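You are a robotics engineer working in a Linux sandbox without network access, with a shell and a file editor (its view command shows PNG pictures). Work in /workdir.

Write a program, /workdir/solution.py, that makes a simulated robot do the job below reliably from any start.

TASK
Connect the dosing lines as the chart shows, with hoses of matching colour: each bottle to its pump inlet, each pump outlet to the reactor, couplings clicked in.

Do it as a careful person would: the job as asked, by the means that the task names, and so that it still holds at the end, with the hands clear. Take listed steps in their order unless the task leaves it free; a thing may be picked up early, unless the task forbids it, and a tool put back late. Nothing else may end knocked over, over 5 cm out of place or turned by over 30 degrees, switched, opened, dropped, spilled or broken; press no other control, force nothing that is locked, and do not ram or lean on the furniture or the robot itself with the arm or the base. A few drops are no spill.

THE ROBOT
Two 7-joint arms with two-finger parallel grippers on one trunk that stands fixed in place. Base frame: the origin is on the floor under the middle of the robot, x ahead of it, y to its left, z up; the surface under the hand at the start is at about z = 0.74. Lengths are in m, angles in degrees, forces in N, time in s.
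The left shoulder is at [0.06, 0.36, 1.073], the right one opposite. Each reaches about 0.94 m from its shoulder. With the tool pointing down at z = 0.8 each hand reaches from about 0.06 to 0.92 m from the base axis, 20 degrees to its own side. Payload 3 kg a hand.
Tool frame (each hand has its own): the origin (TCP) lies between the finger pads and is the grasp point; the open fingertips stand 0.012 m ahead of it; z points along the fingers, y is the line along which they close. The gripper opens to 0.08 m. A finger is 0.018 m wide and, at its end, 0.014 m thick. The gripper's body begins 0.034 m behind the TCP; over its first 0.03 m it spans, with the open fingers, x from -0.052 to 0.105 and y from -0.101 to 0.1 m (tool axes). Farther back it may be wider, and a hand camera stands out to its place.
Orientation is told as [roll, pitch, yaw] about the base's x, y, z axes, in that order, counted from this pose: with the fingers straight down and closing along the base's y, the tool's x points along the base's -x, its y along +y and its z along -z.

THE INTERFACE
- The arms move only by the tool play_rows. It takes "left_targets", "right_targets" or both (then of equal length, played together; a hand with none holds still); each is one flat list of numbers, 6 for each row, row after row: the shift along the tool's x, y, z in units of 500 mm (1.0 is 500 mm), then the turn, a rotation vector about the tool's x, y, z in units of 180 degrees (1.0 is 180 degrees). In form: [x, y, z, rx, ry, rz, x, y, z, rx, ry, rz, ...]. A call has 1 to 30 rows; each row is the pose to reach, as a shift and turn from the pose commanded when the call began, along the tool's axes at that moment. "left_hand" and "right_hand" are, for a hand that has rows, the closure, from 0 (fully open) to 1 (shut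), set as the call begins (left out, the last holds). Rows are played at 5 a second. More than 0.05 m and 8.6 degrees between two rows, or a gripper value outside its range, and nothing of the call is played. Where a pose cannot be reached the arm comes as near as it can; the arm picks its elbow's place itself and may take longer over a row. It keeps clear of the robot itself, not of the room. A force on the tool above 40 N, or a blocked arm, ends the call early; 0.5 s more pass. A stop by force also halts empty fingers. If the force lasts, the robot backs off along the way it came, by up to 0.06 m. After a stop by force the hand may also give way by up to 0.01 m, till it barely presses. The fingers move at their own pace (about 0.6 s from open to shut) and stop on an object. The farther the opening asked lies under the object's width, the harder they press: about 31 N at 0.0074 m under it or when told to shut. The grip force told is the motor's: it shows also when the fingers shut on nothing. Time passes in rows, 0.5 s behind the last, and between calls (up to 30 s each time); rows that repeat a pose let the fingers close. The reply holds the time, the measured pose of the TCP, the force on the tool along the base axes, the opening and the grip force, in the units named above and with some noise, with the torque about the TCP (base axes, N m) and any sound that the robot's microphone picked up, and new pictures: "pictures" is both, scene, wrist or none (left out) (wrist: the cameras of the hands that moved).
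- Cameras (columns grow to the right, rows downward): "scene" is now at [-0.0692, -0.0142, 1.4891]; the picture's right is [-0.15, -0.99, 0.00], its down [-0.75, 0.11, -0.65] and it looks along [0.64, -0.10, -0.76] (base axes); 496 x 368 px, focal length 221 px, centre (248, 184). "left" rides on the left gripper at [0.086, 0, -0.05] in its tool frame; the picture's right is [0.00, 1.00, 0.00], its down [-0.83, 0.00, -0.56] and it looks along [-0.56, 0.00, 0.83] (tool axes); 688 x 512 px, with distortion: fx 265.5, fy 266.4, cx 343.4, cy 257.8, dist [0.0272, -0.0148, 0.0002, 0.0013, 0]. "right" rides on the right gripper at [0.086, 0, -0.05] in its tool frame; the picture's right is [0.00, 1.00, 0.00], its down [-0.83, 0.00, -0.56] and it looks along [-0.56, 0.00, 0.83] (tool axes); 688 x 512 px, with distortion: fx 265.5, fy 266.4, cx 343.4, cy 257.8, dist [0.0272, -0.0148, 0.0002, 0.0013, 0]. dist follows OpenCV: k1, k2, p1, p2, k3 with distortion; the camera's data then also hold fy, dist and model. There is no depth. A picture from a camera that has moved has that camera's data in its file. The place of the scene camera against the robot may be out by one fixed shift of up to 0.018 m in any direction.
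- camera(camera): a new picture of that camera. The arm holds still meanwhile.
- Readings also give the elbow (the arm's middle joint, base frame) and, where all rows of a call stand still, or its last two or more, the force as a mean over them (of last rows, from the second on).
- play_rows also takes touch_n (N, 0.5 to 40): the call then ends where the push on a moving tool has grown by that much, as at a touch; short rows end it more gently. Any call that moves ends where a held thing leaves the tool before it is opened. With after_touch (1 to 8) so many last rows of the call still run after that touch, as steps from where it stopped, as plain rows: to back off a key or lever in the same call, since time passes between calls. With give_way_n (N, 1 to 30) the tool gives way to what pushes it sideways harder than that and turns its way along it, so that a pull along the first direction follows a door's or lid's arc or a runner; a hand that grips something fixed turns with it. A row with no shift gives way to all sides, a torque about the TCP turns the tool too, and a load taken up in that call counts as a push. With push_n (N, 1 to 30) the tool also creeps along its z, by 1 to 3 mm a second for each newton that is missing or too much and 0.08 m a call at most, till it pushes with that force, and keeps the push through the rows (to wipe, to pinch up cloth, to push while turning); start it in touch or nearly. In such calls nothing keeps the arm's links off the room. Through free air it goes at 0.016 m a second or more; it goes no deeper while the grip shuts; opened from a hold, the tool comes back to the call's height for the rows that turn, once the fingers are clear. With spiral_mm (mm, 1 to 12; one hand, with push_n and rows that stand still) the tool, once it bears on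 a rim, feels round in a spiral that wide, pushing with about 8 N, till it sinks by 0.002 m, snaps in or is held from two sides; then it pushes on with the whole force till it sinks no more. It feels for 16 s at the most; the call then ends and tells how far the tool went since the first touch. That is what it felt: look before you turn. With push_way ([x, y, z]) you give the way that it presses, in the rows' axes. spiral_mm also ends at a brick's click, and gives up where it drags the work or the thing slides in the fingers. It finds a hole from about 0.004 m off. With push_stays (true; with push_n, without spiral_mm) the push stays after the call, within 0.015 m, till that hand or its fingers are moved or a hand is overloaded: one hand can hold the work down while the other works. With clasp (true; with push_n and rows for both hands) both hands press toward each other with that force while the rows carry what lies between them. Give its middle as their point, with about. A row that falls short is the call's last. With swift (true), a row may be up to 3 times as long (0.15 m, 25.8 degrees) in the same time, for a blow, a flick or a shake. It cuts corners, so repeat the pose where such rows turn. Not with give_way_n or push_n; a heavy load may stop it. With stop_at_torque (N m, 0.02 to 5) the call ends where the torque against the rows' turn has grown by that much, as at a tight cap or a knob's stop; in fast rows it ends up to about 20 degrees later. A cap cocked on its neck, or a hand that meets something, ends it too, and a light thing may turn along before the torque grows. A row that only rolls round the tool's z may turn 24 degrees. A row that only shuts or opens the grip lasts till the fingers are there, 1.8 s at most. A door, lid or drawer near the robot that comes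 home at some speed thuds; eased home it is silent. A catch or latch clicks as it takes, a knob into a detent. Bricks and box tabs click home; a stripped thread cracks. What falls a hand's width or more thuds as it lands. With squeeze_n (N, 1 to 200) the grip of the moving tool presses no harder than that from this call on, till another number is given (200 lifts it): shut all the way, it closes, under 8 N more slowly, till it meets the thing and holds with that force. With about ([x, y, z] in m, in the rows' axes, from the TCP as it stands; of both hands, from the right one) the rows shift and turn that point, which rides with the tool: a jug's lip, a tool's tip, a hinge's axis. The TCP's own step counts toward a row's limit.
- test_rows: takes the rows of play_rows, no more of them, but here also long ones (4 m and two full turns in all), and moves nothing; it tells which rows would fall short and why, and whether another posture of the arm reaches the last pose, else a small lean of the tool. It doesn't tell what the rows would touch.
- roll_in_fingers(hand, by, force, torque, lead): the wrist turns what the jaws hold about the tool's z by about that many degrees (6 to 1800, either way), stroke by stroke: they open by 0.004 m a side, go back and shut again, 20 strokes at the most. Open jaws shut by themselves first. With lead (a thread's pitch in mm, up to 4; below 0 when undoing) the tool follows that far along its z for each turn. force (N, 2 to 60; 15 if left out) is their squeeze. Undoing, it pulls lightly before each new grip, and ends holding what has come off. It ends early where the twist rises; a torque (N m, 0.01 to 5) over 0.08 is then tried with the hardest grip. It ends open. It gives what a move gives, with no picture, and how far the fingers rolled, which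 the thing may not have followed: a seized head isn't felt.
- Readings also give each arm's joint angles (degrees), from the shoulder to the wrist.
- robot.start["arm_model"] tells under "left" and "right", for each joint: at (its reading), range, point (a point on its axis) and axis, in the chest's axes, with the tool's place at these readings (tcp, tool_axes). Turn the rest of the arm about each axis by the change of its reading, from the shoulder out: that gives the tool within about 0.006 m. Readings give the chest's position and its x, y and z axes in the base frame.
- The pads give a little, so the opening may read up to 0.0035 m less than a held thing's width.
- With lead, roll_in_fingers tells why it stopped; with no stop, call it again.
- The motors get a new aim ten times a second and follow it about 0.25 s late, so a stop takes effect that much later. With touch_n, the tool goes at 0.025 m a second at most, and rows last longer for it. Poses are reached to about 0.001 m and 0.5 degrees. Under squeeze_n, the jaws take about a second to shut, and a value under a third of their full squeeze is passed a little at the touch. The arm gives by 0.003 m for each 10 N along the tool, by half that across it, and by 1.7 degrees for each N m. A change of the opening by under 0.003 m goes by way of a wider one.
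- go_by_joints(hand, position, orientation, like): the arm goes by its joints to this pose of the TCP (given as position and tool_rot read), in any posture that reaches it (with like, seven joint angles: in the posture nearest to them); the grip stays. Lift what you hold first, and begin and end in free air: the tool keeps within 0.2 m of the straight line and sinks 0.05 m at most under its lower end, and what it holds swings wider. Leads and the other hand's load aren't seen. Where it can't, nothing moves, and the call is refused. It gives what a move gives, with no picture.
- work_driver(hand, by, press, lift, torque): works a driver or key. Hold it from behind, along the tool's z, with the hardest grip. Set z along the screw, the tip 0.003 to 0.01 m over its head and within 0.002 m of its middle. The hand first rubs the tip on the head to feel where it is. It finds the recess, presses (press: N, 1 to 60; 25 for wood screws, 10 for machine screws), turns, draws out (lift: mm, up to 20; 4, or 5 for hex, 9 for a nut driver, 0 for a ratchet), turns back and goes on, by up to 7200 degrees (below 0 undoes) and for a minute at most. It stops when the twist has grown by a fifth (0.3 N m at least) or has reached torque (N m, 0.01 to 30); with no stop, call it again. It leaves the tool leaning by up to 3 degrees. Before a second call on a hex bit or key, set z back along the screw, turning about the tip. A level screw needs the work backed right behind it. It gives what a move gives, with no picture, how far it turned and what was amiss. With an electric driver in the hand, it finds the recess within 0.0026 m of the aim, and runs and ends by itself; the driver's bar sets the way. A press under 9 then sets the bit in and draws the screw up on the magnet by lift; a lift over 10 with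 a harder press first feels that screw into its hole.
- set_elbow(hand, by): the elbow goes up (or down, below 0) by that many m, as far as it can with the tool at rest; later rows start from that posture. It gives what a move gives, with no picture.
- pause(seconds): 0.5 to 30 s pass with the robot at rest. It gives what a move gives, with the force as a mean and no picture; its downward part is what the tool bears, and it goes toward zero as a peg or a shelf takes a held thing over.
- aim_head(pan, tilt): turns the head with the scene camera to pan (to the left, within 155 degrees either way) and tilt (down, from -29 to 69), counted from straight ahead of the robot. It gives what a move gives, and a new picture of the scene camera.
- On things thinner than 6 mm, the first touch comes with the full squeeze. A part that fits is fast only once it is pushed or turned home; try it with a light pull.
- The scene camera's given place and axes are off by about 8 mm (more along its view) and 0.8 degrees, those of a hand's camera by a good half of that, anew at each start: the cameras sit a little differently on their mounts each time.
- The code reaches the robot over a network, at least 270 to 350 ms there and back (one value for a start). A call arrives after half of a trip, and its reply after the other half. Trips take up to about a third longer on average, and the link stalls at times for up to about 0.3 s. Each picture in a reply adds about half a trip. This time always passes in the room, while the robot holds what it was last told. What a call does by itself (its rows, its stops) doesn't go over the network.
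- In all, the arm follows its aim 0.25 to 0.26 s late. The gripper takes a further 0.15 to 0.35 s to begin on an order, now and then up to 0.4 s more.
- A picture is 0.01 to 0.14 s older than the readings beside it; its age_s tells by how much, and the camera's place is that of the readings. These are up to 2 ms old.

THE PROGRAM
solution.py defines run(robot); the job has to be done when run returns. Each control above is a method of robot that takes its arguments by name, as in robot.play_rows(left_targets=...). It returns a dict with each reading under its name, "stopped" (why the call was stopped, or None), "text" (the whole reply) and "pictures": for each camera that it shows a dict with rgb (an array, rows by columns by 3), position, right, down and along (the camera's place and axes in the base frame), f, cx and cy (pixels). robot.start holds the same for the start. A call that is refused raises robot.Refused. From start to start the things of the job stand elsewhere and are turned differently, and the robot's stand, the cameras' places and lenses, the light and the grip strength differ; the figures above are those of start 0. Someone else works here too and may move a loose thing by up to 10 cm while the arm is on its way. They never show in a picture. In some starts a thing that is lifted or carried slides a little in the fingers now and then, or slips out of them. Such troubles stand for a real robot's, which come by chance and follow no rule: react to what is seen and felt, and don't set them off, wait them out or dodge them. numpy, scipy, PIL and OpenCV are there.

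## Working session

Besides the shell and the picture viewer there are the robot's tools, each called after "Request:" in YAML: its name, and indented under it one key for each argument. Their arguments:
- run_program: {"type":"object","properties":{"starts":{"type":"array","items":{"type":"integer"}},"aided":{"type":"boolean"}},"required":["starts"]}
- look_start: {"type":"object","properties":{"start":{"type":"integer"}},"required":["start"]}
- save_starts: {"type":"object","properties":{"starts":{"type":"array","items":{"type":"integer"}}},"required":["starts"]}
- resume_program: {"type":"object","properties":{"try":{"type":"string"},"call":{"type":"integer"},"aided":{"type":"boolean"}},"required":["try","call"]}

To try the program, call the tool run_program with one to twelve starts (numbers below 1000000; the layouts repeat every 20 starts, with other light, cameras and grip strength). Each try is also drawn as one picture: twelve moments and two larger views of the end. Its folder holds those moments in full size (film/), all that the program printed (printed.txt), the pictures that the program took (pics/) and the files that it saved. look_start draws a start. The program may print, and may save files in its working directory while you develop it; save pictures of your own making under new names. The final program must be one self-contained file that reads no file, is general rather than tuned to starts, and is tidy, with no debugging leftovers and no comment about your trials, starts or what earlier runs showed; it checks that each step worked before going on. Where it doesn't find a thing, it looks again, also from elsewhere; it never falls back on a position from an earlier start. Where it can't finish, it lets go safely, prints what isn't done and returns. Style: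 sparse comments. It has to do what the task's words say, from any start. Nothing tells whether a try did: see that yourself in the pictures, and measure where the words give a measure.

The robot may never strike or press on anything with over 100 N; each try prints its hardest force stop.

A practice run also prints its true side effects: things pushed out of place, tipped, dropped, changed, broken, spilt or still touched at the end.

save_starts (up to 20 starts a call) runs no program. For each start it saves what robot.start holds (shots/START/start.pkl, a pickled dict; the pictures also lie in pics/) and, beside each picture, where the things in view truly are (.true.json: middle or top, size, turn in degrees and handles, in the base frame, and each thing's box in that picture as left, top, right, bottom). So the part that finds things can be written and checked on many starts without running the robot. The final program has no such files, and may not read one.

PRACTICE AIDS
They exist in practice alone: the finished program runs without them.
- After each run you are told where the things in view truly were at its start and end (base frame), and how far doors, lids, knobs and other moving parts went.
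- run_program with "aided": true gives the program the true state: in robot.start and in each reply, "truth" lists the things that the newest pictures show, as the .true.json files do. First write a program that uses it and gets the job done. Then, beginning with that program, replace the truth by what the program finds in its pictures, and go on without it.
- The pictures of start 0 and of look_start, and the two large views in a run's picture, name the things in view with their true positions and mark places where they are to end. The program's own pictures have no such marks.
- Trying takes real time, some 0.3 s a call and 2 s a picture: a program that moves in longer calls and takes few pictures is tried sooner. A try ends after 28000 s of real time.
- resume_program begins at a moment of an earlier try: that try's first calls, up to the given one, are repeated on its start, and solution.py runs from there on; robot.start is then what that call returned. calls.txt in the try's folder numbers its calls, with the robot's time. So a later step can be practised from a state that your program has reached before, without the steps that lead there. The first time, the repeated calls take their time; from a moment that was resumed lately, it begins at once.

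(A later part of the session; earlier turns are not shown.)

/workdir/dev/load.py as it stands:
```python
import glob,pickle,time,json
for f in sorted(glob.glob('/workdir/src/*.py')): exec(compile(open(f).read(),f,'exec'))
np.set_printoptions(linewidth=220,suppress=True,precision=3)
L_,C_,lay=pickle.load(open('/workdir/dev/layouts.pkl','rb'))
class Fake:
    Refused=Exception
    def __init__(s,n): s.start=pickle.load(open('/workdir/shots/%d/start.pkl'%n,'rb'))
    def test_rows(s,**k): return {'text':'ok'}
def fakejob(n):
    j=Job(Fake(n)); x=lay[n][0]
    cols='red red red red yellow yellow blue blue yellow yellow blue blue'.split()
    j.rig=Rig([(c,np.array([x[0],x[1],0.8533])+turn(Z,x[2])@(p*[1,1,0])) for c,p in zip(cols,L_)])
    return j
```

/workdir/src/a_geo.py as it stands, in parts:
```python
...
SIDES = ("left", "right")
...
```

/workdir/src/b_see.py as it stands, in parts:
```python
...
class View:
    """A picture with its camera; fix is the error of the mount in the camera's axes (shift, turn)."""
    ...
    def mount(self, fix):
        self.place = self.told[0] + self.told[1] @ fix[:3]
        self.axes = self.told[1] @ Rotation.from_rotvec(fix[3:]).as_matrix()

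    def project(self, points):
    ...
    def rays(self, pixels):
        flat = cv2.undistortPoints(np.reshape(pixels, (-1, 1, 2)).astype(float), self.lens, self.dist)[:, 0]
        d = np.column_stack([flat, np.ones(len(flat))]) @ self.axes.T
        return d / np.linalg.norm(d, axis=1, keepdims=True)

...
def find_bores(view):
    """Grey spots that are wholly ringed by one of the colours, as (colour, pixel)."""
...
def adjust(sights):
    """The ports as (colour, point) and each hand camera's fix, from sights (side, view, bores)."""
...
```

```bash
cd /workdir; cut -c1-260 runs/016_start12/printed.txt | head -90; wc -l src/*
```

```text
  #1 3.7 swing/_logged r [ 0.45  -0.421  1.15 ] q[ 14 -32 -19 136 -10  74 -90] F[0 0 0] g0.0799   
  #2 7.3 survey/_logged l [0.499 0.132 1.005] q[ 19  -8   7 142  19  37 -58] F[1 0 0] g0.0802   
  #4 11.4 survey/_logged l [0.482 0.03  1.011] q[ 19   2  19 126  -1  53  38] F[0 0 0] g0.0802   
  #6 14.9 survey/_logged l [0.52  0.01  1.018] q[ 19   9  16 116   9  57  80] F[ 1 -1  0] g0.0802   
  #8 18.4 survey/_logged l [0.536 0.108 0.968] q[  6   6  12 134  70  49  54] F[-1  0 -1] g0.0802   
  #10 20.9 rise/_logged l [0.537 0.108 1.109] q[  4  -8  11 130  60  60  72] F[0 0 0] g0.0802   
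  #11 25.9 swing/_logged l [0.45 0.48 1.15] q[ 13 -31 -26 134 -13  74 -95] F[0 0 0] g0.0802   
  #12 29.2 survey/_logged r [ 0.499 -0.072  1.004] q[ 31  -4   1 137  16  36 -50] F[ 0  1 -1] g0.0799   
  #14 33.4 survey/_logged r [0.483 0.03  1.011] q[ 36   8   7 117  -1  54  43] F[-1  0  0] g0.0799   
  #16 36.9 survey/_logged r [0.52  0.05  1.018] q[ 36  15   4 108  11  59  84] F[0 0 0] g0.0799   
  #18 40.6 survey/_logged r [ 0.536 -0.047  0.966] q[ 20   9   4 130  75  45  56] F[ 1  0 -1] g0.0799   
RIG [0.5383 0.0213 0.8529] {'left': array([-0.0016,  0.0024, -0.0052, -0.0028, -0.0024,  0.0029]), 'right': array([-0.0059,  0.0045, -0.0056,  0.0002, -0.0035,  0.0014])}
LINE blue line on the right of the pump {'left': 155, 'right': 95}
  #20 43.6 swing/_logged l [0.38  0.321 1.13 ] q[ 16 -41  -1 147 -15  78 -71] F[0 0 0] g0.0802   
  #21 45.4 rise/_logged r [ 0.536 -0.048  1.11 ] q[ 19  -5   4 127  62  53  76] F[1 0 0] g0.0799   
  #22 49.7 swing/_logged r [ 0.38  -0.278  1.13 ] q[ 18 -38   3 145 -12  79 -66] F[0 0 0] g0.0799   
    pick #24 [([0.345, -0.029], 36), ([0.404, 0.057], 77), ([0.396, 0.432], 77), ([0.355, -0.394], 77), ([0.339, -0.019], 77), ([0.4, 0.065], 38)] ('left', array([0.3956, 0.4316, 0.753 ]), (0.06, 0))
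  #25 53.8 pick/_logged l [0.396 0.34  0.88 ] q[ 18 -13 -17 168  -9  25 -80] F[0 0 0] g0.0281 r [ 0.449 -0.35   1.149] q[ 16 -32 -12 137  -7  74 -82] F[-1  1  0] g0.0799   
  #27 56.7 pick/_logged l [0.396 0.342 0.768] q[  11   15   -2  164   21    2 -102] F[-1  0  0] g0.0281   
  #28 59.0 pick/_logged l [0.396 0.343 0.758] q[   8   17    0  163   21    0 -103] F[0 0 0] g0.0281  stopped in row 7 (left hand): the force on the tool changed by as much as was asked; the commanded pose now lies on the row's line, as far along as th 
  #29 61.0 pick/_logged l [0.396 0.342 0.759] q[   8   17    0  163   21    0 -103] F[0 0 0] g0.0050   
  #30 66.4 pick/_logged l [0.406 0.124 1.3  ] q[ 32 -23   2 109   1  94 -62] F[1 0 0] g0.0050   
    posture [ 34. -53.  -6. 165.  39.  42. -69.] 8
  #31 68.5 swing/_logged r [ 0.349 -0.142  1.135] q[ 34 -53  -6 165  39  42 -69] F[ 1 -1  0] g0.0799   
  #32 70.7 hand_over/_logged r [ 0.372 -0.054  1.073] q[ 50 -31  -6 160  56  21 -79] F[-1  0  0] g0.0480   
    sight #33 [0.3985 0.0534 1.0428] tilt 0.3 err [-1.5  2.4 -0.2] true tilt 0 q 0.99
  #34 73.5 hand_over/_logged r [0.386 0.007 1.068] q[ 56 -20  -6 151  63  17 -81] F[-1  0  1] g0.0480   
    sight #35 [0.3986 0.0542 1.0425] tilt 0.8 err [-1.4  3.1  0.5] true tilt 0 q 0.97
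  #36 76.0 hand_over/_logged r [0.397 0.047 1.068] q[ 58 -13  -4 144  64  16 -80] F[0 0 0] g0.0480   
    sight #37 [0.3986 0.0555 1.0424] tilt 2.7 err [-1.5  3.3  0.4] true tilt 0 q 0.95
  #38 78.8 grip/_logged r [0.397 0.046 1.068] q[ 58 -13  -4 144  64  16 -80] F[0 0 0] g0.0153   
    held #39 right s 0.0262 out 0.0081 slant 40.7 err [1.1 3.3 0.3] true tilt 0 q [0.8]
  #40 81.3 grip/_logged l [0.406 0.125 1.299] q[ 32 -23   2 109   1  94 -62] F[0 0 0] g0.0477   
  #41 82.9 let_go/_logged l [0.407 0.224 1.35 ] q[ 29 -28  -5 105  -2 103 -71] F[ 1 -1  0] g0.0477   
  #42 84.7 rise/_logged r [0.396 0.046 1.2  ] q[ 47 -24   2 138  39  30 -55] F[ 1 -1 -1] g0.0153   
  #43 87.1 hand_over/_logged r [ 0.399 -0.137  1.31 ] q[ 38 -42 -12 132  26  65 -59] F[ 1  1 -1] g0.0153   
    posture [ 41. -55. -12. 166.  31.  39. -64.] 8
  #44 89.9 swing/_logged l [0.348 0.141 1.135] q[ 41 -55 -13 166  31  39 -64] F[-1 -1  0] g0.0477   
  #45 92.1 hand_over/_logged l [0.372 0.055 1.074] q[ 61 -33 -17 161  46  17 -72] F[0 0 1] g0.0477   
    sight #46 [ 0.4046 -0.0538  1.0395] tilt 0.9 err [ 0.7  2.2 -1.6] true tilt 3 q 0.98
  #47 94.9 hand_over/_logged l [ 0.392 -0.007  1.064] q[ 72 -20 -21 151  56  13 -78] F[0 0 0] g0.0477   
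    sight #48 [ 0.4044 -0.0533  1.039 ] tilt 1.3 err [ 0.5  2.8 -2. ] true tilt 3 q 0.98
  #49 97.4 hand_over/_logged l [ 0.403 -0.045  1.063] q[ 75 -13 -22 145  60  13 -79] F[0 0 1] g0.0477   
    sight #50 [ 0.4047 -0.0539  1.0374] tilt 1.7 err [ 0.8  2.2 -1.6] true tilt 2 q 0.94
  #51 100.3 grip/_logged l [ 0.403 -0.045  1.063] q[ 75 -13 -22 145  60  13 -79] F[1 1 0] g0.0150   
    held #52 left s 0.0261 out 0.0088 slant 42.1 err [ 0.1  1.8 -1.5] true tilt 2 q [0.67]
  #53 104.7 carry/_logged l [ 0.416 -0.066  0.936] q[  77    9  -24  135  103   18 -117] F[0 0 0] g0.0150 r [ 0.416 -0.232  1.057] q[ 37 -40 -30 162  28  42 -88] F[0 0 0] g0.0153   
    held #54 left s 0.0260 out 0.0086 slant 41.8 err [ 0.6  1.7 -1.3] true tilt 1 q [0.61]
    held #55 right s 0.0264 out 0.0077 slant 40.1 err [ 0.2  3.6 -0. ] true tilt 3 q [0.72]
  #56 108.5 carry/_logged l [ 0.552 -0.006  0.924] q[  75   28  -30  114  130   -6 -104] F[0 0 0] g0.0150 r [ 0.502 -0.198  1.009] q[  56  -15  -45  146   45   42 -107] F[-1  0  0] g0.0153   
  #57 109.5 plug/_logged l [ 0.566 -0.012  0.924] q[  72   29  -28  111  128   -6 -102] F[-1 -1  1] g0.0150   
  #58 111.3 plug/_logged l [ 0.585 -0.019  0.899] q[  68   34  -24  107  125   -5 -100] F[0 0 0] g0.0150   
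  #59 116.3 plug/_logged l [ 0.584 -0.02   0.877] q[  76   39  -34  107  133    0 -102] F[ 1 -1  0] g0.0150 snap stopped in row 5 (left hand): it sank and bears again, or is held from two sides; the commanded pose is now the measured one [[-0.0008, -0.0005, -0
  #60 118.1 plug/_logged l [ 0.584 -0.02   0.877] q[  75   39  -33  107  132    0 -102] F[-4 -1 -2] g0.0150   
  #61 119.9 plug/_logged l [ 0.584 -0.02   0.905] q[  73   35  -30  108  128   -3 -100] F[ 0  1 -1] g0.0150 pop  
  #62 121.1 plug/_logged l [ 0.566 -0.012  0.924] q[  74   30  -29  112  126   -6 -100] F[ 0 -1  0] g0.0150   
    held #63 left s 0.0252 out 0.0101 slant 41.4 err [ 0.5 -0.2 -1. ] true tilt 2 q [0.65]
  #64 123.4 plug/_logged l [ 0.582 -0.019  0.897] q[ 69  34 -25 108 123  -5 -97] F[1 0 0] g0.0150   
  #65 135.2 plug/_logged l [ 0.585 -0.021  0.876] q[ 77  40 -35 108 131   2 -98] F[-4  0  2] g0.0150 snap stopped in row 5 (left hand): it sank and bears again, or is held from two sides; the commanded pose is now the measured one [[0.0017, -0.0015, -0.0147]]
  #66 137.0 plug/_logged l [ 0.585 -0.021  0.876] q[ 77  40 -35 108 130   1 -98] F[-2  0 -1] g0.0150   
  #67 138.8 plug/_logged l [ 0.586 -0.021  0.903] q[ 74  35 -31 109 125  -2 -96] F[-1  0  0] g0.0150 pop  
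  #68 140.1 plug/_logged l [ 0.565 -0.011  0.924] q[ 74  29 -28 113 121  -6 -95] F[0 0 0] g0.0150   
    held #69 left s 0.0231 out 0.0100 slant 41.8 err [ 0.8  0.  -0.6] true tilt 5 q [0.62]
  #70 142.4 plug/_logged l [ 0.583 -0.019  0.896] q[ 73  35 -29 109 122  -3 -94] F[0 0 0] g0.0150   
  #71 150.0 plug/_logged l [ 0.583 -0.02   0.872] q[ 81  41 -39 109 132   4 -98] F[-3  0  1] g0.0150 snap stopped in row 5 (left hand): the force on the tool passed its limit at 40 N (the readings are from after the stop); the commanded pose is now the mea [[0
  #72 151.8 plug/_logged l [ 0.583 -0.02   0.873] q[ 80  41 -38 109 132   4 -98] F[-3  0 -2] g0.0150   
  #73 153.6 plug/_logged l [ 0.583 -0.02   0.901] q[ 79  37 -37 110 127   1 -96] F[0 0 0] g0.0150 pop  
the coupling does not click in
  #74 156.6 rise/_logged l [ 0.583 -0.021  1.13 ] q[123  27 -88 123  49  17 -22] F[0 0 0] g0.0150 r [ 0.501 -0.198  1.129] q[ 48 -26 -35 139  30  52 -88] F[1 0 0] g0.0152   
  #75 160.0 carry/_logged l [ 0.416 -0.063  0.932] q[ 122   24  -72  137  106   34 -110] F[0 0 0] g0.0150 r [ 0.417 -0.231  1.057] q[ 39 -40 -31 162  26  42 -87] F[0 0 0] g0.0152   
    held #76 left s 0.0207 out 0.0095 slant 41.2 err [-0.3  1.4 -1.2] true tilt 2 q [0.81]
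    held #77 right s 0.0262 out 0.0081 slant 40.1 err [0.4 3.  0.7] true tilt 3 q [0.72]
the coupling has slid in the left hand
  #78 163.3 rise/_logged l [ 0.416 -0.063  1.13 ] q[ 151   42 -115  134   83   57  -80] F[0 0 0] g0.0150 r [ 0.418 -0.231  1.13 ] q[ 36 -45 -26 155  23  52 -79] F[0 0 0] g0.0152   
  #79 165.9 carry/_logged l [ 0.415 -0.066  0.932] q[ 129   37  -80  138  110   45 -105] F[0 0 0] g0.0150 r [ 0.416 -0.231  1.056] q[ 39 -40 -32 162  26  42 -87] F[0 0 0] g0.0152   
    held #80 left s 0.0207 out 0.0095 slant 41.1 err [-0.5  0.2 -1. ] true tilt 2 q [0.82]
    held #81 right s 0.0262 out 0.0078 slant 40.3 err [ 0.8  3.2 -0.1] true tilt 3 q [0.66]
the coupling has slid in the left hand
  #82 169.2 rise/_logged l [ 0.415 -0.064  1.128] q[ 153   40 -116  134   81   55  -79] F[ 0  0 -1] g0.0150 r [ 0.417 -0.232  1.13 ] q[ 36 -45 -27 155  23  52 -79] F[0 0 0] g0.0152   
Traceback (most recent call last):
  File "solution.py", line 940, in run
    job.run()
    ~~~~~~~^^
  File "solution.py", line 860, in run
    self.connect(line)
    ~~~~~~~~~~~~^^^^^^
```

View /workdir/runs/016_start12/film.png

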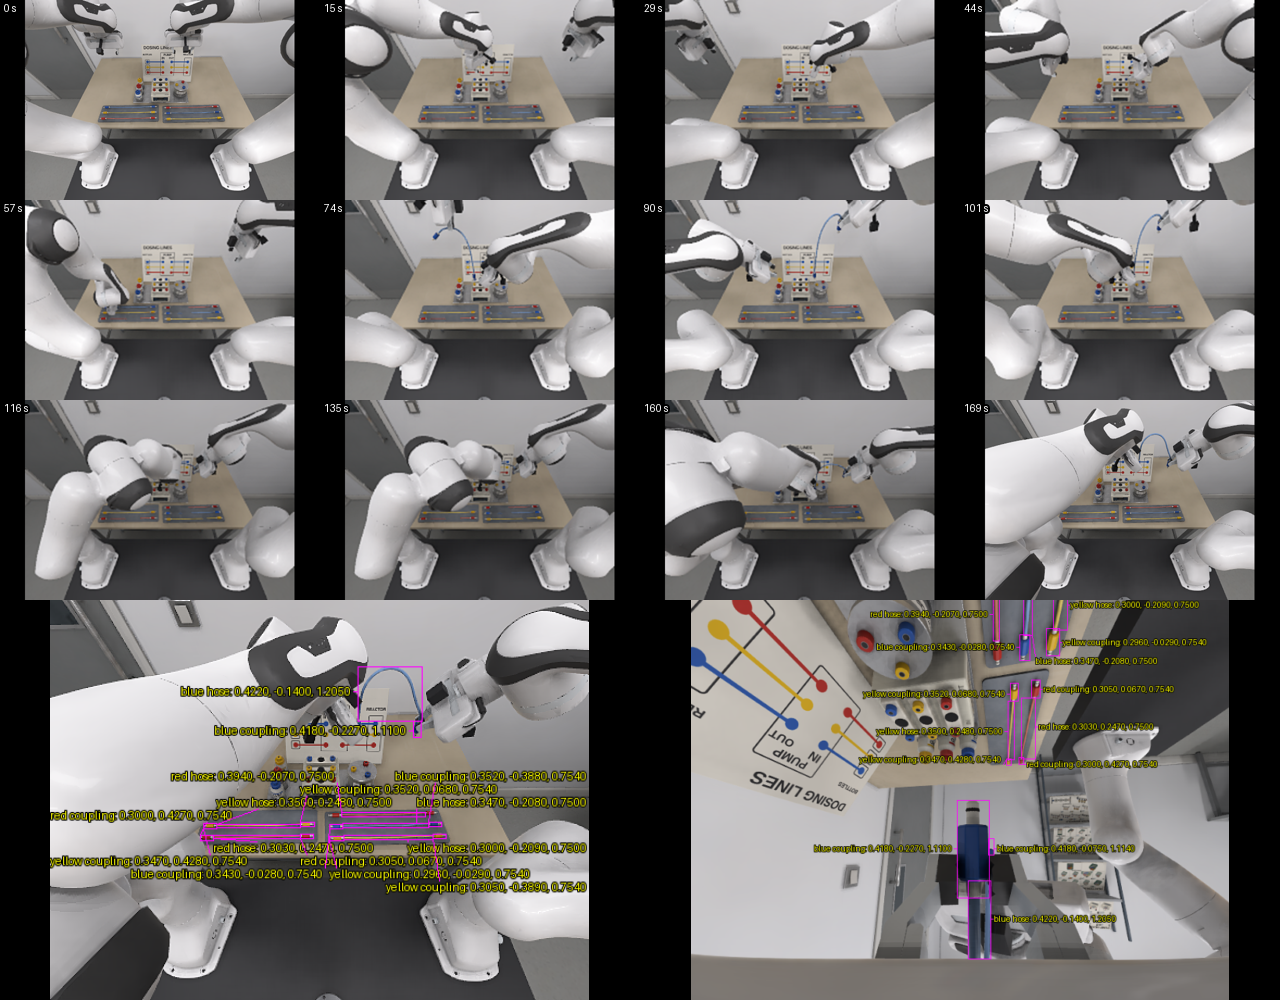

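```bash
cd /workdir && ls runs/016_start12/pics | tr '\n' ' '; cat >> dev/load.py <<'E'
from PIL import Image
def pic(run,n,side):
    f=glob.glob('/workdir/runs/%s/pics/%03d_%s.png'%(run,n,side))[0]
    d=json.load(open(f[:-4]+'.json')); d['rgb']=np.array(Image.open(f).convert('RGB')); return d
def pics(run):
    return sorted((int(f.split('/')[-1][:3]),f.split('_')[-1][:-4]) for f in glob.glob('/workdir/runs/%s/pics/*.png'%run))
E
cat > dev/t23.py <<'E'
exec(open('dev/load.py').read())
run='016_start12'
P=[(n,s) for n,s in pics(run) if s!='scene'][:10]; print(P)
S=[(s,View(pic(run,n,s),np.zeros(6))) for n,s in P]; S=[(s,v,find_bores(v)) for s,v in S]
ports,fix=adjust(S); ports.sort(key=lambda p:(p[0],p[1][1])); Q=np.array([p[1] for p in ports])
np.set_printoptions(precision=4)
print(Q-Q.mean(0),Q.mean(0),fix)
np.set_printoptions(precision=1)
for s,v,b in S:
    e=[min((v.project(Q)-px),key=np.linalg.norm) for c,px in b]; print(s,len(b),np.linalg.norm(e,axis=1))
E
python3 dev/t23.py
```

```text
000_left.json 000_left.png 000_right.json 000_right.png 000_scene.json 000_scene.png 004_left.json 004_left.png 006_left.json 006_left.png 009_left.json 009_left.png 011_left.json 011_left.png 017_right.json 017_right.png 019_right.json 019_right.png 022_right.json 022_right.png 024_right.json 024_right.png 030_left.json 030_left.png 031_right.json 031_right.png 034_left.json 034_left.png 043_right.json 043_right.png 046_right.json 046_right.png 048_right.json 048_right.png 051_right.json 051_right.png 060_left.json 060_left.png 062_left.json 062_left.png 065_left.json 065_left.png 067_left.json 067_left.png 070_left.json 070_left.png 071_right.json 071_right.png 081_left.json 081_left.png 089_left.json 089_left.png 098_left.json 098_left.png 099_right.json 099_right.png 102_left.json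 102_left.png 103_right.json 103_right.png [(0, 'left'), (0, 'right'), (4, 'left'), (6, 'left'), (9, 'left'), (11, 'left'), (17, 'right'), (19, 'right'), (22, 'right'), (24, 'right')]
[[-0.0307 -0.174  -0.0003]
 [ 0.0558 -0.0476 -0.0001]
 [ 0.0561  0.0424 -0.0004]
 [-0.0638  0.1625  0.0006]
 [ 0.0264 -0.174  -0.0001]
 [-0.0522 -0.0475  0.0002]
 [-0.0519  0.0425 -0.0003]
 [-0.0018  0.1626  0.0005]
 [-0.0022 -0.1245 -0.0001]
 [ 0.0019 -0.0475 -0.0002]
 [ 0.0021  0.0425 -0.0003]
 [ 0.0602  0.1626  0.0004]] [0.5363 0.0238 0.853 ] {'left': array([-0.0016,  0.0024, -0.0052, -0.0028, -0.0024,  0.0029]), 'right': array([-0.0059,  0.0045, -0.0056,  0.0002, -0.0035,  0.0014])}
left 7 [0.2 0.1 0.1 0.1 0.1 0.2 0.3]
right 12 [0.1 0.2 0.1 0.1 0.  0.1 0.1 0.1 0.2 0.  0.1 0.1]
left 5 [1.7 1.6 1.3 1.4 2.3]
left 10 [0.4 0.7 0.2 0.6 0.7 0.5 0.4 0.3 0.2 0.7]
left 11 [0.6 0.6 0.6 0.2 0.5 0.6 0.4 0.7 0.5 0.2 0.3]
left 8 [0.6 0.3 0.6 0.4 0.2 0.5 0.4 0.2]
right 8 [1.6 1.1 1.2 1.4 1.1 1.  1.8 1.1]
right 12 [0.2 0.1 0.1 0.  0.1 0.1 0.1 0.2 0.1 0.1 0.1 0.1]
right 11 [0.5 0.4 0.1 0.4 0.6 0.3 0.3 0.2 0.4 0.3 0.2]
right 9 [0.4 0.  0.3 0.2 0.2 0.2 0.6 0.2 0. ]
```

```bash
cd /workdir && cat > dev/t23.py <<'E'
exec(open('dev/load.py').read())
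run='016_start12'
P=[(n,s) for n,s in pics(run) if s!='scene'][:10]
S=[(s,View(pic(run,n,s),np.zeros(6))) for n,s in P]; S=[(s,v,find_bores(v)) for s,v in S]
pt=np.array([0,0.022,0.095])
for lim in (90,50,45,40,35):
    for s,v,b in S: v.mount(np.zeros(6))
    T=[(s,v,[(c,px) for c,px in b if -v.rays(px)[0,2]>np.cos(np.radians(lim))]) for s,v,b in S]
    ports,fix=adjust(T); ports.sort(key=lambda p:(p[0],p[1][1])); Q=np.array([p[1] for p in ports])
    np.set_printoptions(precision=1)
    print(lim,len(Q),Q.mean(0)*1000,[1000*(fix[s][:3]+np.cross(fix[s][3:],pt)) for s in SIDES])
    if lim in (90,40):
      for s,v,b in S:
        e=np.array([min((v.project(Q)-px),key=np.linalg.norm) for c,px in b]); print('   ',s,len(b),e.mean(0),e.std(0),[int(np.degrees(np.arccos(-v.rays(px)[0,2]))) for c,px in b])
crops=[]
for k in (2,3,6,9):
    s,v,b=S[k]; row=[]
    for c,px in (b*2)[:6]:
        x,y=px.round().astype(int); im=cv2.resize(cv2.getRectSubPix(v.rgb,(41,41),tuple(map(float,px))),None,fx=6,fy=6,interpolation=cv2.INTER_CUBIC)
        q=min((v.project(Q)-px),key=np.linalg.norm); cv2.drawMarker(im,(123,123),(0,255,0),cv2.MARKER_CROSS,10); cv2.drawMarker(im,tuple((123+q*6).astype(int).tolist()),(255,0,255),cv2.MARKER_CROSS,10); row.append(im)
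    crops.append(np.hstack(row))
cv2.imwrite('dev/a.png',np.vstack(crops)[...,::-1])
E
python3 dev/t23.py
```

```text
90 12 [536.3  23.8 853. ] [array([-1.9,  2.6, -5.2]), array([-6.3,  4.5, -5.6])]
    left 7 [-0.1  0. ] [0.1 0.1] [40, 26, 41, 49, 31, 24, 43]
    right 12 [-0.1  0. ] [0.1 0.1] [17, 31, 45, 16, 10, 32, 19, 47, 45, 7, 35, 25]
    left 5 [-1.7  0. ] [0.3 0. ] [23, 40, 37, 43, 11]
    left 10 [-0.3 -0.3] [0.2 0.1] [24, 25, 44, 48, 41, 35, 34, 50, 39, 44]
    left 11 [0.3 0.3] [0.1 0.1] [30, 6, 25, 45, 19, 16, 29, 24, 27, 35, 44]
    left 8 [ 0.3 -0.1] [0.1 0.2] [48, 15, 41, 28, 7, 48, 30, 15]
    right 8 [-1.3 -0.1] [0.3 0.2] [26, 37, 51, 25, 40, 52, 11, 45]
    right 12 [-0.   0.1] [0.1 0. ] [24, 24, 44, 47, 40, 34, 34, 49, 39, 43, 42, 42]
    right 11 [ 0.3 -0.2] [0.1 0.1] [24, 9, 28, 48, 32, 18, 31, 42, 19, 28, 36]
    right 9 [0.2 0.1] [0.1 0.1] [45, 11, 46, 25, 4, 16, 46, 28, 16]
50 12 [536.4  23.8 853. ] [array([-2.1,  2.6, -5.2]), array([-6.2,  4.5, -5.5])]
45 12 [536.3  23.8 853. ] [array([-1.9,  1.9, -5.2]), array([-6.2,  4.9, -5.5])]
40 12 [536.3  23.9 852.9] [array([-2.2,  1. , -5.6]), array([-6.4,  5.3, -5.5])]
    left 7 [-1.6 -0.5] [1.5 0.4] [40, 26, 41, 49, 31, 24, 43]
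    right 12 [-0.4  0.1] [0.6 0.3] [17, 31, 45, 16, 10, 32, 19, 47, 45, 7, 35, 25]
    left 5 [-1.1  0.2] [0.7 0.6] [24, 41, 37, 44, 12]
    left 10 [-0.8 -0.4] [0.4 0.4] [24, 26, 45, 49, 41, 35, 35, 50, 39, 44]
    left 11 [-0.1 -0. ] [0.6 0.4] [29, 7, 26, 46, 18, 16, 29, 24, 27, 35, 45]
    left 8 [ 0.5 -0.4] [0.2 0.6] [47, 15, 41, 28, 6, 48, 30, 15]
    right 8 [-0.7 -0. ] [0.2 0.2] [26, 37, 51, 25, 39, 51, 11, 44]
    right 12 [0. 0.] [0.3 0.2] [24, 23, 44, 47, 40, 34, 33, 49, 39, 43, 42, 42]
    right 11 [0.2 0. ] [0.3 0.1] [24, 9, 28, 48, 32, 18, 31, 41, 19, 28, 36]
    right 9 [0.4 0.4] [0.5 0.7] [45, 12, 47, 25, 4, 16, 46, 29, 16]
35 11 [530.7   9.1 852.9] [array([-2.5,  1.2, -6.1]), array([-6.5,  5.1, -5.6])]
```

View /workdir/dev/a.png

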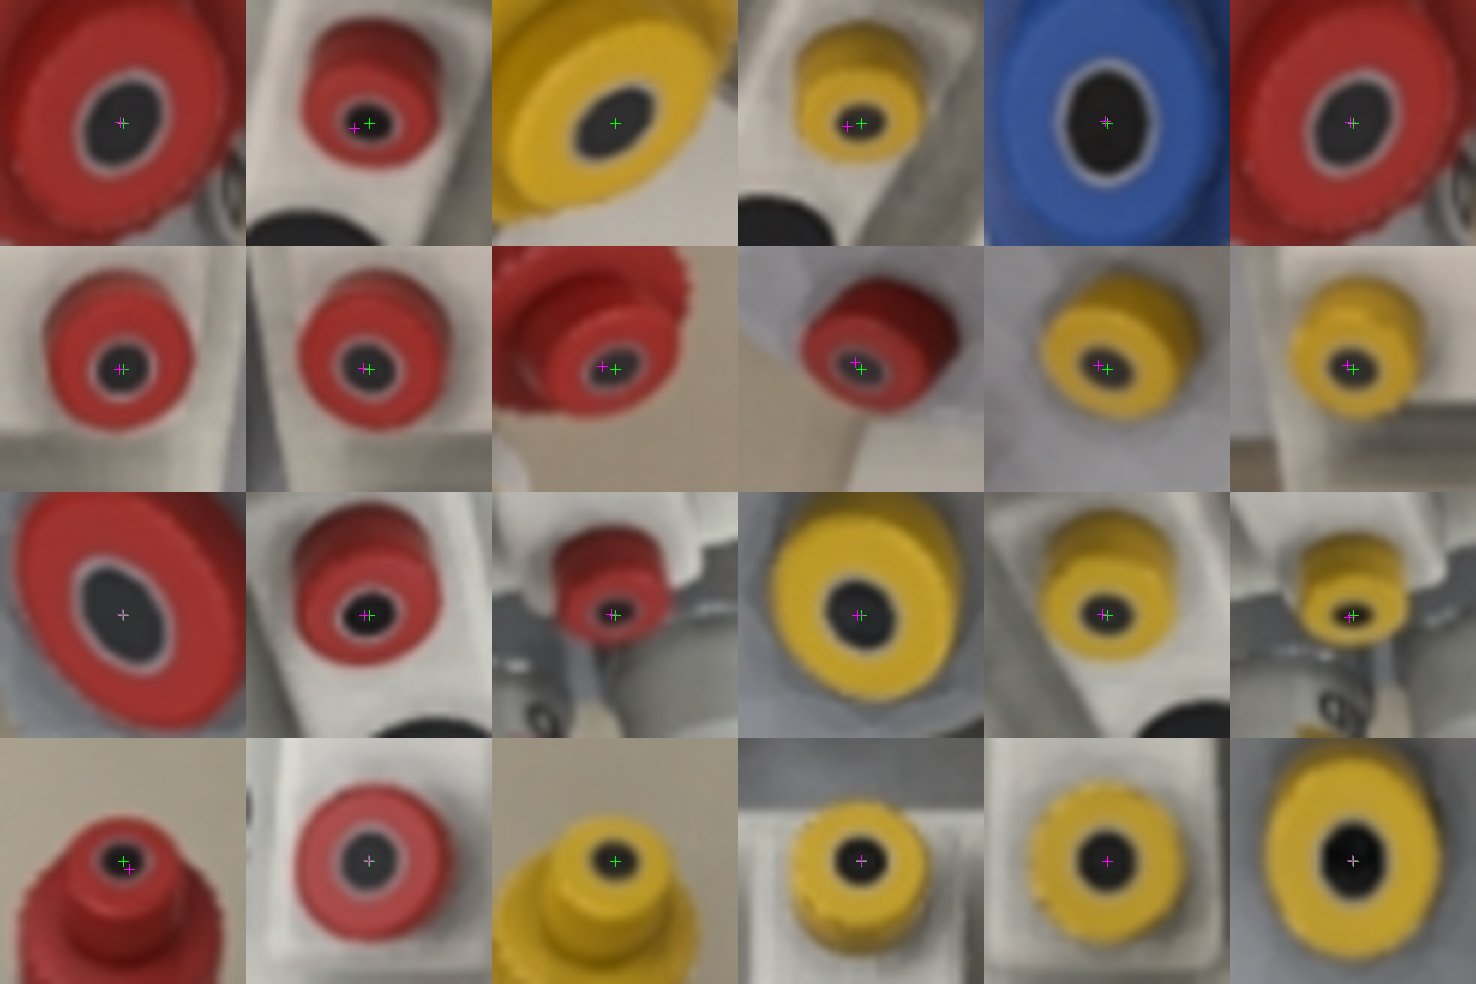

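```bash
cd /workdir && ls && wc -l src/*.py dev/*.py && cat src/a_geo.py
```

```text
dev
pics
runs
shots
solution.py
src
start0
   109 src/a_geo.py
   205 src/b_see.py
   130 src/c_arm.py
    62 src/d_rig.py
   360 src/e_job.py
    76 dev/cfit.py
    29 dev/e1.py
    27 dev/e10.py
    28 dev/e11.py
    22 dev/e12.py
    36 dev/e2.py
    23 dev/e3.py
    25 dev/e4.py
    26 dev/e5.py
    32 dev/e6.py
    47 dev/e7.py
    46 dev/e8.py
   129 dev/e9.py
    40 dev/kin.py
   138 dev/lib.py
    19 dev/load.py
    16 dev/mont.py
    14 dev/t1.py
    21 dev/t10.py
    23 dev/t11.py
    12 dev/t12.py
    18 dev/t13.py
    14 dev/t14.py
    25 dev/t15.py
    18 dev/t16.py
    16 dev/t17.py
    23 dev/t18.py
    10 dev/t19.py
    29 dev/t2.py
    14 dev/t20.py
    17 dev/t21.py
    26 dev/t22.py
    22 dev/t23.py
    34 dev/t3.py
    23 dev/t4.py
    28 dev/t5.py
    25 dev/t6.py
    11 dev/t7.py
    21 dev/t8.py
    39 dev/t9.py
    76 dev/tail.py
    24 dev/tri0.py
    71 dev/vis.py
  2279 total
"""Connects the dosing lines: every bottle to its pump inlet, every pump outlet to the reactor.

One hand lifts a hose by its tube, the hands take its two couplings as they dangle, and each
plugs its end in. The pump's rows are done from the back to the front.
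"""
from itertools import product

import cv2
import numpy as np
from scipy import ndimage
from scipy.optimize import least_squares
from scipy.sparse.csgraph import connected_components, dijkstra
from scipy.spatial import cKDTree
from scipy.spatial.transform import Rotation

SIDES = ("left", "right")
OTHER = {"left": "right", "right": "left"}
SIGN = {"left": 1, "right": -1}
X, Y, Z = np.eye(3)
TOOL_DOWN = np.diag([-1.0, 1.0, -1.0])

SURFACE = 0.74
PORT_HEIGHT = 0.1133
TUBE = 0.31
COUPLING = 0.035
NOSE = 0.015
BODY = np.array([[r * np.cos(a), r * np.sin(a), -z] for r, z in ((0.00817, 0), (0.00817, 0.025), (0.0057, 0.027))
                 for a in np.radians(22.5 + 45 * np.arange(8))])

# A coupling is held aslant: steeper, the hand meets the hose; flatter, its camera meets the pump.
SLANT = 44.0
GRIP_BACK = 0.0245
GRIP_OUT = 0.008


class Trouble(Exception):
    """A step did not go as planned."""


def unit(v):
    return np.asarray(v, float) / np.linalg.norm(v)


def turn(axis, degrees):
    return Rotation.from_rotvec(unit(axis) * np.radians(degrees)).as_matrix()


def rotvec(matrix):
    return Rotation.from_matrix(matrix).as_rotvec()


def heading(azimuth):
    return np.array([np.cos(np.radians(azimuth)), np.sin(np.radians(azimuth)), 0.0])


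def mirrored(side, azimuth):
    """An azimuth given for the left hand, as it is for this hand."""
    return azimuth if side == "left" else 360 - azimuth


def axes(azimuth, lean):
    """Tool axes with the camera toward the azimuth and the wrist leaning that way."""
    return turn(Z, azimuth - 180) @ turn(Y, -lean) @ TOOL_DOWN


def shifted(pose, by):
    return pose[0] + by, pose[1]


def steps(a, b, step, angle):
    return int(max(np.linalg.norm(b[0] - a[0]) / step, np.degrees(np.linalg.norm(rotvec(a[1].T @ b[1]))) / angle)) + 1


def between(a, b, n):
    """n even steps from one pose to another."""
    t = np.arange(1, n + 1)[:, None] / n
    return list(zip(a[0] + t * (b[0] - a[0]), a[1] @ Rotation.from_rotvec(t * rotvec(a[1].T @ b[1])).as_matrix()))


def hold_pose(shoulder, azimuth, axis=-Z):
    """Tool pose that grips a coupling from the azimuth; the axis points toward the coupling's tip."""
    out = unit(heading(azimuth) - axis * (heading(azimuth) @ axis))
    c, s = np.cos(np.radians(SLANT)), np.sin(np.radians(SLANT))
    x, z = s * axis + c * out, c * axis - s * out
    return shoulder - GRIP_BACK * axis + GRIP_OUT * out, np.column_stack([x, np.cross(z, x), z])


def view_pose(target, azimuth, lean, distance):
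    tool = axes(azimuth, lean)
    return target - tool @ (distance * np.array([-0.56, 0, 0.83]) + [0.086, 0, -0.05]), tool


HAND = [(np.array(middle), np.array(half), turn(Y, tilt)) for middle, half, tilt in (
    ((0, 0, -0.047), (0.020, 0.100, 0.013), 0),
    ((0, 0, -0.085), (0.032, 0.102, 0.025), 0),
    ((0, 0, -0.190), (0.055, 0.055, 0.080), 0),
    ((-0.042, 0, -0.075), (0.011, 0.035, 0.028), 0),
    ((0.060, 0, -0.080), (0.030, 0.008, 0.008), 0),
    ((0.095, 0, -0.070), (0.0125, 0.021, 0.0125), -34))]


def clearance(pose, points):
    """Distance of each point from the hand's body, camera and wrist; below zero inside them."""
    local = (points - pose[0]) @ pose[1]
    best = np.full(len(points), np.inf)
    for middle, half, frame in HAND:
        d = np.abs((local - middle) @ frame) - half
        best = np.minimum(best, np.linalg.norm(np.maximum(d, 0), axis=1) + np.minimum(d.max(1), 0))
    return best
```

```bash
cd /workdir && cat src/b_see.py
```

```text
# Per colour: hue, its tolerance, and the mix of log channels in which a tube stands out, with the least contrast.
COLOURS = {"red": (0, 18, (1, -1, 0), 0.22),
           "yellow": (50, 16, (0.5, 0.5, -1), 0.22),
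           "blue": (216, 16, (-1, 0, 1), 0.14)}


class View:
    """A picture with its camera; fix is the error of the mount in the camera's axes (shift, turn)."""

    def __init__(self, picture, fix):
        self.rgb = np.asarray(picture["rgb"])
        self.lens = np.array([[picture["f"], 0, picture["cx"] - 0.5],
                              [0, picture.get("fy", picture["f"]), picture["cy"] - 0.5], [0, 0, 1.0]])
        self.dist = np.array(picture.get("dist", np.zeros(5)), float)
        told = np.column_stack([picture["right"], picture["down"], picture["along"]])
        self.told = np.array(picture["position"], float), Rotation.from_matrix(told).as_matrix()
        self.mount(fix)
        self.hue, self.sat, self.val = cv2.split(cv2.cvtColor(self.rgb.astype(np.float32) / 255, cv2.COLOR_RGB2HSV))

    def mount(self, fix):
        self.place = self.told[0] + self.told[1] @ fix[:3]
        self.axes = self.told[1] @ Rotation.from_rotvec(fix[3:]).as_matrix()

    def project(self, points):
        c = (np.atleast_2d(points) - self.place) @ self.axes
        x, y = (c[:, :2] / np.maximum(c[:, 2:], 1e-3)).T
        k1, k2, p1, p2, k3 = self.dist
        r2 = np.minimum(x * x + y * y, 3.0)
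        gain = 1 + r2 * (k1 + r2 * (k2 + r2 * k3))
        u = x * gain + 2 * p1 * x * y + p2 * (r2 + 2 * x * x)
        v = y * gain + p1 * (r2 + 2 * y * y) + 2 * p2 * x * y
        return np.column_stack([u, v]) * np.diag(self.lens)[:2] + self.lens[:2, 2]

    def rays(self, pixels):
        flat = cv2.undistortPoints(np.reshape(pixels, (-1, 1, 2)).astype(float), self.lens, self.dist)[:, 0]
        d = np.column_stack([flat, np.ones(len(flat))]) @ self.axes.T
        return d / np.linalg.norm(d, axis=1, keepdims=True)

    def on_level(self, pixels, z):
        d = self.rays(pixels)
        return self.place + d * ((z - self.place[2]) / np.minimum(d[:, 2:], -1e-3))

    def mask(self, colour, saturation):
        hue, tolerance = COLOURS[colour][:2]
        return (np.abs((self.hue - hue + 180) % 360 - 180) < tolerance) & (self.sat > saturation) & (self.val > 0.06)

    def hose_mask(self, colour):
        mix, least = COLOURS[colour][2:]
        tint = np.log(cv2.GaussianBlur(self.rgb.astype(np.float32), (0, 0), 0.7) + 4) @ np.float32(mix)
        ground = cv2.medianBlur(np.clip(tint * 100 + 128, 0, 255).astype(np.uint8), 61) / 100 - 1.28
        return self.mask(colour, 0.55) | self.mask(colour, 0.3 if colour == "yellow" else 0.22) & (tint - ground > least)


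def find_bores(view):
    """Grey spots that are wholly ringed by one of the colours, as (colour, pixel)."""
    found = []
    chroma = view.sat * view.val
    for colour in COLOURS:
        collar = view.mask(colour, 0.5) & (view.val > 0.12)
        holes, _ = ndimage.label(ndimage.binary_fill_holes(collar) & ~collar)
        for i, box in enumerate(ndimage.find_objects(holes)):
            box = tuple(slice(max(s.start - 4, 0), s.stop + 4) for s in box)
            hole = holes[box] == i + 1
            if hole.sum() < 6 or view.sat[box][hole].min() > 0.38:
                continue
            wide = ndimage.binary_dilation(hole, iterations=2)
            ring = np.median(chroma[box][wide & ~ndimage.binary_dilation(hole)])
            weight = np.clip((0.8 - chroma[box] / ring) / 0.5, 0, 1) * wide
            if weight.sum() >= 4:
                row, column = ndimage.center_of_mass(weight)
                found.append((colour, np.array([column + box[1].start, row + box[0].start])))
    return found


def adjust(sights):
    """The ports as (colour, point) and each hand camera's fix, from sights (side, view, bores)."""
    ports = []
    for k, (_, view, bores) in enumerate(sights):
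        for colour, pixel in bores:
            point = view.on_level(pixel, SURFACE + PORT_HEIGHT)[0]
            same = [p for p in ports if p[0] == colour and np.linalg.norm(p[1] - point) < 0.03]
            if same:
                same[0][2][k] = pixel
            else:
                ports.append((colour, point, {k: pixel}))
    ports = [p for p in ports if len(p[2]) >= 3]
    if not ports:
        return [], {}
    seen = np.array([[k in p[2] for p in ports] for k in range(len(sights))])
    pixels = np.array([[p[2].get(k, (0, 0)) for p in ports] for k in range(len(sights))])

    def misses(x):
        for side, view, _ in sights:
            view.mount(x[:6] if side == "left" else x[6:12])
        return (np.array([view.project(x[12:].reshape(-1, 3)) for _, view, _ in sights]) - pixels) * seen[..., None]

    usual = np.tile([0.005] * 3 + [0.01] * 3, 2)
    x = np.concatenate([np.zeros(12)] + [p[1] for p in ports])
    x = least_squares(lambda x: np.concatenate([misses(x).ravel() / 0.3, x[:12] / usual]), x, loss="soft_l1", x_scale=0.001).x
    agree = ((np.linalg.norm(misses(x), axis=2) < 1.5) & seen).sum(0)
    points = x[12:].reshape(-1, 3)
    good = (agree >= 3) & (np.abs(points[:, 2] - np.median(points[:, 2])) < 0.01)
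    return [(p[0], point) for p, point, ok in zip(ports, points, good) if ok], dict(zip(SIDES, x[:12].reshape(2, 6)))


def outline(view, pose):
    """Corners of a coupling's outline in the picture, its sides and their outward normals."""
    pixels = view.project(pose[0] + BODY @ pose[1].T)
    hull = pixels[cv2.convexHull(pixels.astype(np.float32), returnPoints=False)[:, 0]]
    side = np.roll(hull, -1, 0) - hull
    return hull, side, side[:, ::-1] * [1, -1] / np.maximum(np.linalg.norm(side, axis=1, keepdims=True), 1e-9)


def edge_points(view, mask, pose, reach, count=120):
    """Where the colour ends, looked for across the outline."""
    hull, side, normal = outline(view, pose)
    ends = np.concatenate([[0], np.cumsum(np.linalg.norm(side, axis=1))])
    at = np.linspace(0, ends[-1], count, endpoint=False)
    k = np.minimum(np.searchsorted(ends, at, "right") - 1, len(side) - 1)
    start = hull[k] + side[k] * ((at - ends[k]) / np.maximum(ends[k + 1] - ends[k], 1e-9))[:, None]
    t = np.arange(-reach - 2, reach + 2.1, 0.5)
    line = (start[:, None] + t[:, None] * normal[k][:, None]).astype(np.float32)
    rgb, inside = (cv2.remap(a.astype(np.float32), line[..., 0], line[..., 1], cv2.INTER_CUBIC) for a in (view.rgb, mask))
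    change = np.linalg.norm(np.gradient(rgb, axis=1), axis=2)
    score = change[:, 4:-4] * np.clip(inside[:, :-8], 0, 1) * np.clip(1.3 - inside[:, 8:], 0.3, 1)
    near = score.argmax(1)[:, None] + np.arange(2, 7)
    weight = np.take_along_axis(change, near, 1)
    weight = np.clip(weight - 0.6 * weight.max(1, keepdims=True), 0, None) + 1e-9
    return (start + normal[k] * ((weight * t[near]).sum(1) / weight.sum(1))[:, None])[score.max(1) > 5]


def fit_coupling(views, colour, guess, shift, tilt):
    """The pose (shoulder, axes) that fits the pictures, and the share of its outline that agrees with them.

    shift (m) and tilt (degrees) tell how far the guess may be out.
    """
    spread = np.array([shift] * 3 + [np.radians(tilt)] * 2 + [0.17])
    masks = [view.mask(colour, 0.3) for view in views]

    def fit(frame):
        def posed(x):
            return guess[0] + x[:3] * spread[:3], frame @ Rotation.from_rotvec(x[3:] * spread[3:]).as_matrix()

        def misses(x):
            outlines = [outline(view, posed(x)) for view in views]
            return np.concatenate([(e @ normal.T - (normal * hull).sum(1)).max(1)
                                   for e, (hull, _, normal) in zip(edges, outlines)])

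        x = np.zeros(6)
        for reach, soft in ((9, 4.0), (5, 2.0), (3, 0.7), (2, 0.5)):
            edges = [edge_points(view, mask, posed(x), reach) for view, mask in zip(views, masks)]
            if min(map(len, edges)) < 20:
                return guess, 0.0
            x = least_squares(lambda x: np.concatenate([np.arctan(misses(x) / soft) * soft, x]), x, max_nfev=15).x
        return posed(x), np.clip(1 - (misses(x) / 1.5) ** 2, 0, None).sum() / 120 / len(views)

    return max((fit(guess[1] @ turn(Z, roll)) for roll in (0, 15, 30)), key=lambda f: f[1])


def find_coupling(view, colour, guess, reach):
    """The best fit of a coupling that points about as guessed and lies within reach of the guess."""
    half = guess[1][:, 2] * BODY[:, 2].min() / 2
    middle = guess[0] + half
    depth = max((middle - view.place) @ view.axes[:, 2], 0.05)
    scale = view.lens[0, 0] / depth
    size = 2 * int(0.004 * scale) + 1
    mask = cv2.morphologyEx(view.mask(colour, 0.35).astype(np.uint8), cv2.MORPH_CLOSE, np.ones((3, 3)))
    mask = cv2.morphologyEx(mask, cv2.MORPH_OPEN, cv2.getStructuringElement(cv2.MORPH_ELLIPSE, (size, size)))
    _, _, stats, pixels = cv2.connectedComponentsWithStats(mask)
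    starts = []
    for area, pixel in zip(stats[1:, 4] / scale ** 2 / 0.00043, pixels[1:]):
        ray = view.rays(pixel)[0]
        starts.append(view.place + ray * depth / np.sqrt(area) / (ray @ view.axes[:, 2]) - half)
    starts = sorted(starts, key=lambda p: np.linalg.norm(p - guess[0]))[:3]
    starts = [p for p in starts if np.linalg.norm(p - guess[0]) < reach + 0.02] + [guess[0]]
    fits = [fit_coupling([view], colour, (p, guess[1]), 0.01, 3.5) for p in starts]
    return max([f for f in fits if np.linalg.norm(f[0][0] - guess[0]) < reach] + [(guess, 0.0)], key=lambda f: f[1])


def strands(points, cell=0.003, gap=0.016):
    """Centre lines, in steps of 5 mm, that start at a coupling of a hose in this cloud of points."""
    if len(points) < 30:
        return []
    cells = np.unique(np.round(points / cell), axis=0) * cell
    tree = cKDTree(cells)
    graph = tree.sparse_distance_matrix(tree, gap).tocsr()
    _, labels = connected_components(graph, directed=False)
    lines = []
    for label in np.flatnonzero(np.bincount(labels) >= 30):
        part = np.flatnonzero(labels == label)
        there = dijkstra(graph, False, part[0])[part]
        there = dijkstra(graph, False, part[there.argmax()])[part]
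        back = dijkstra(graph, False, part[there.argmax()])[part]
        length = there.max()
        if length < 0.13:
            continue
        at = np.arange(0, length, 0.005)
        weight = np.exp(-0.5 * ((at[:, None] - there) / 0.004) ** 2) * (there + back < length + 0.012)
        line, bulk = weight @ cells[part] / weight.sum(1, keepdims=True), weight.sum(1)
        for way in (1, -1):
            if bulk[::way][1:5].mean() > 1.35 * np.median(bulk[::way][9:25]):
                lines.append(line[::way])
    return lines
```

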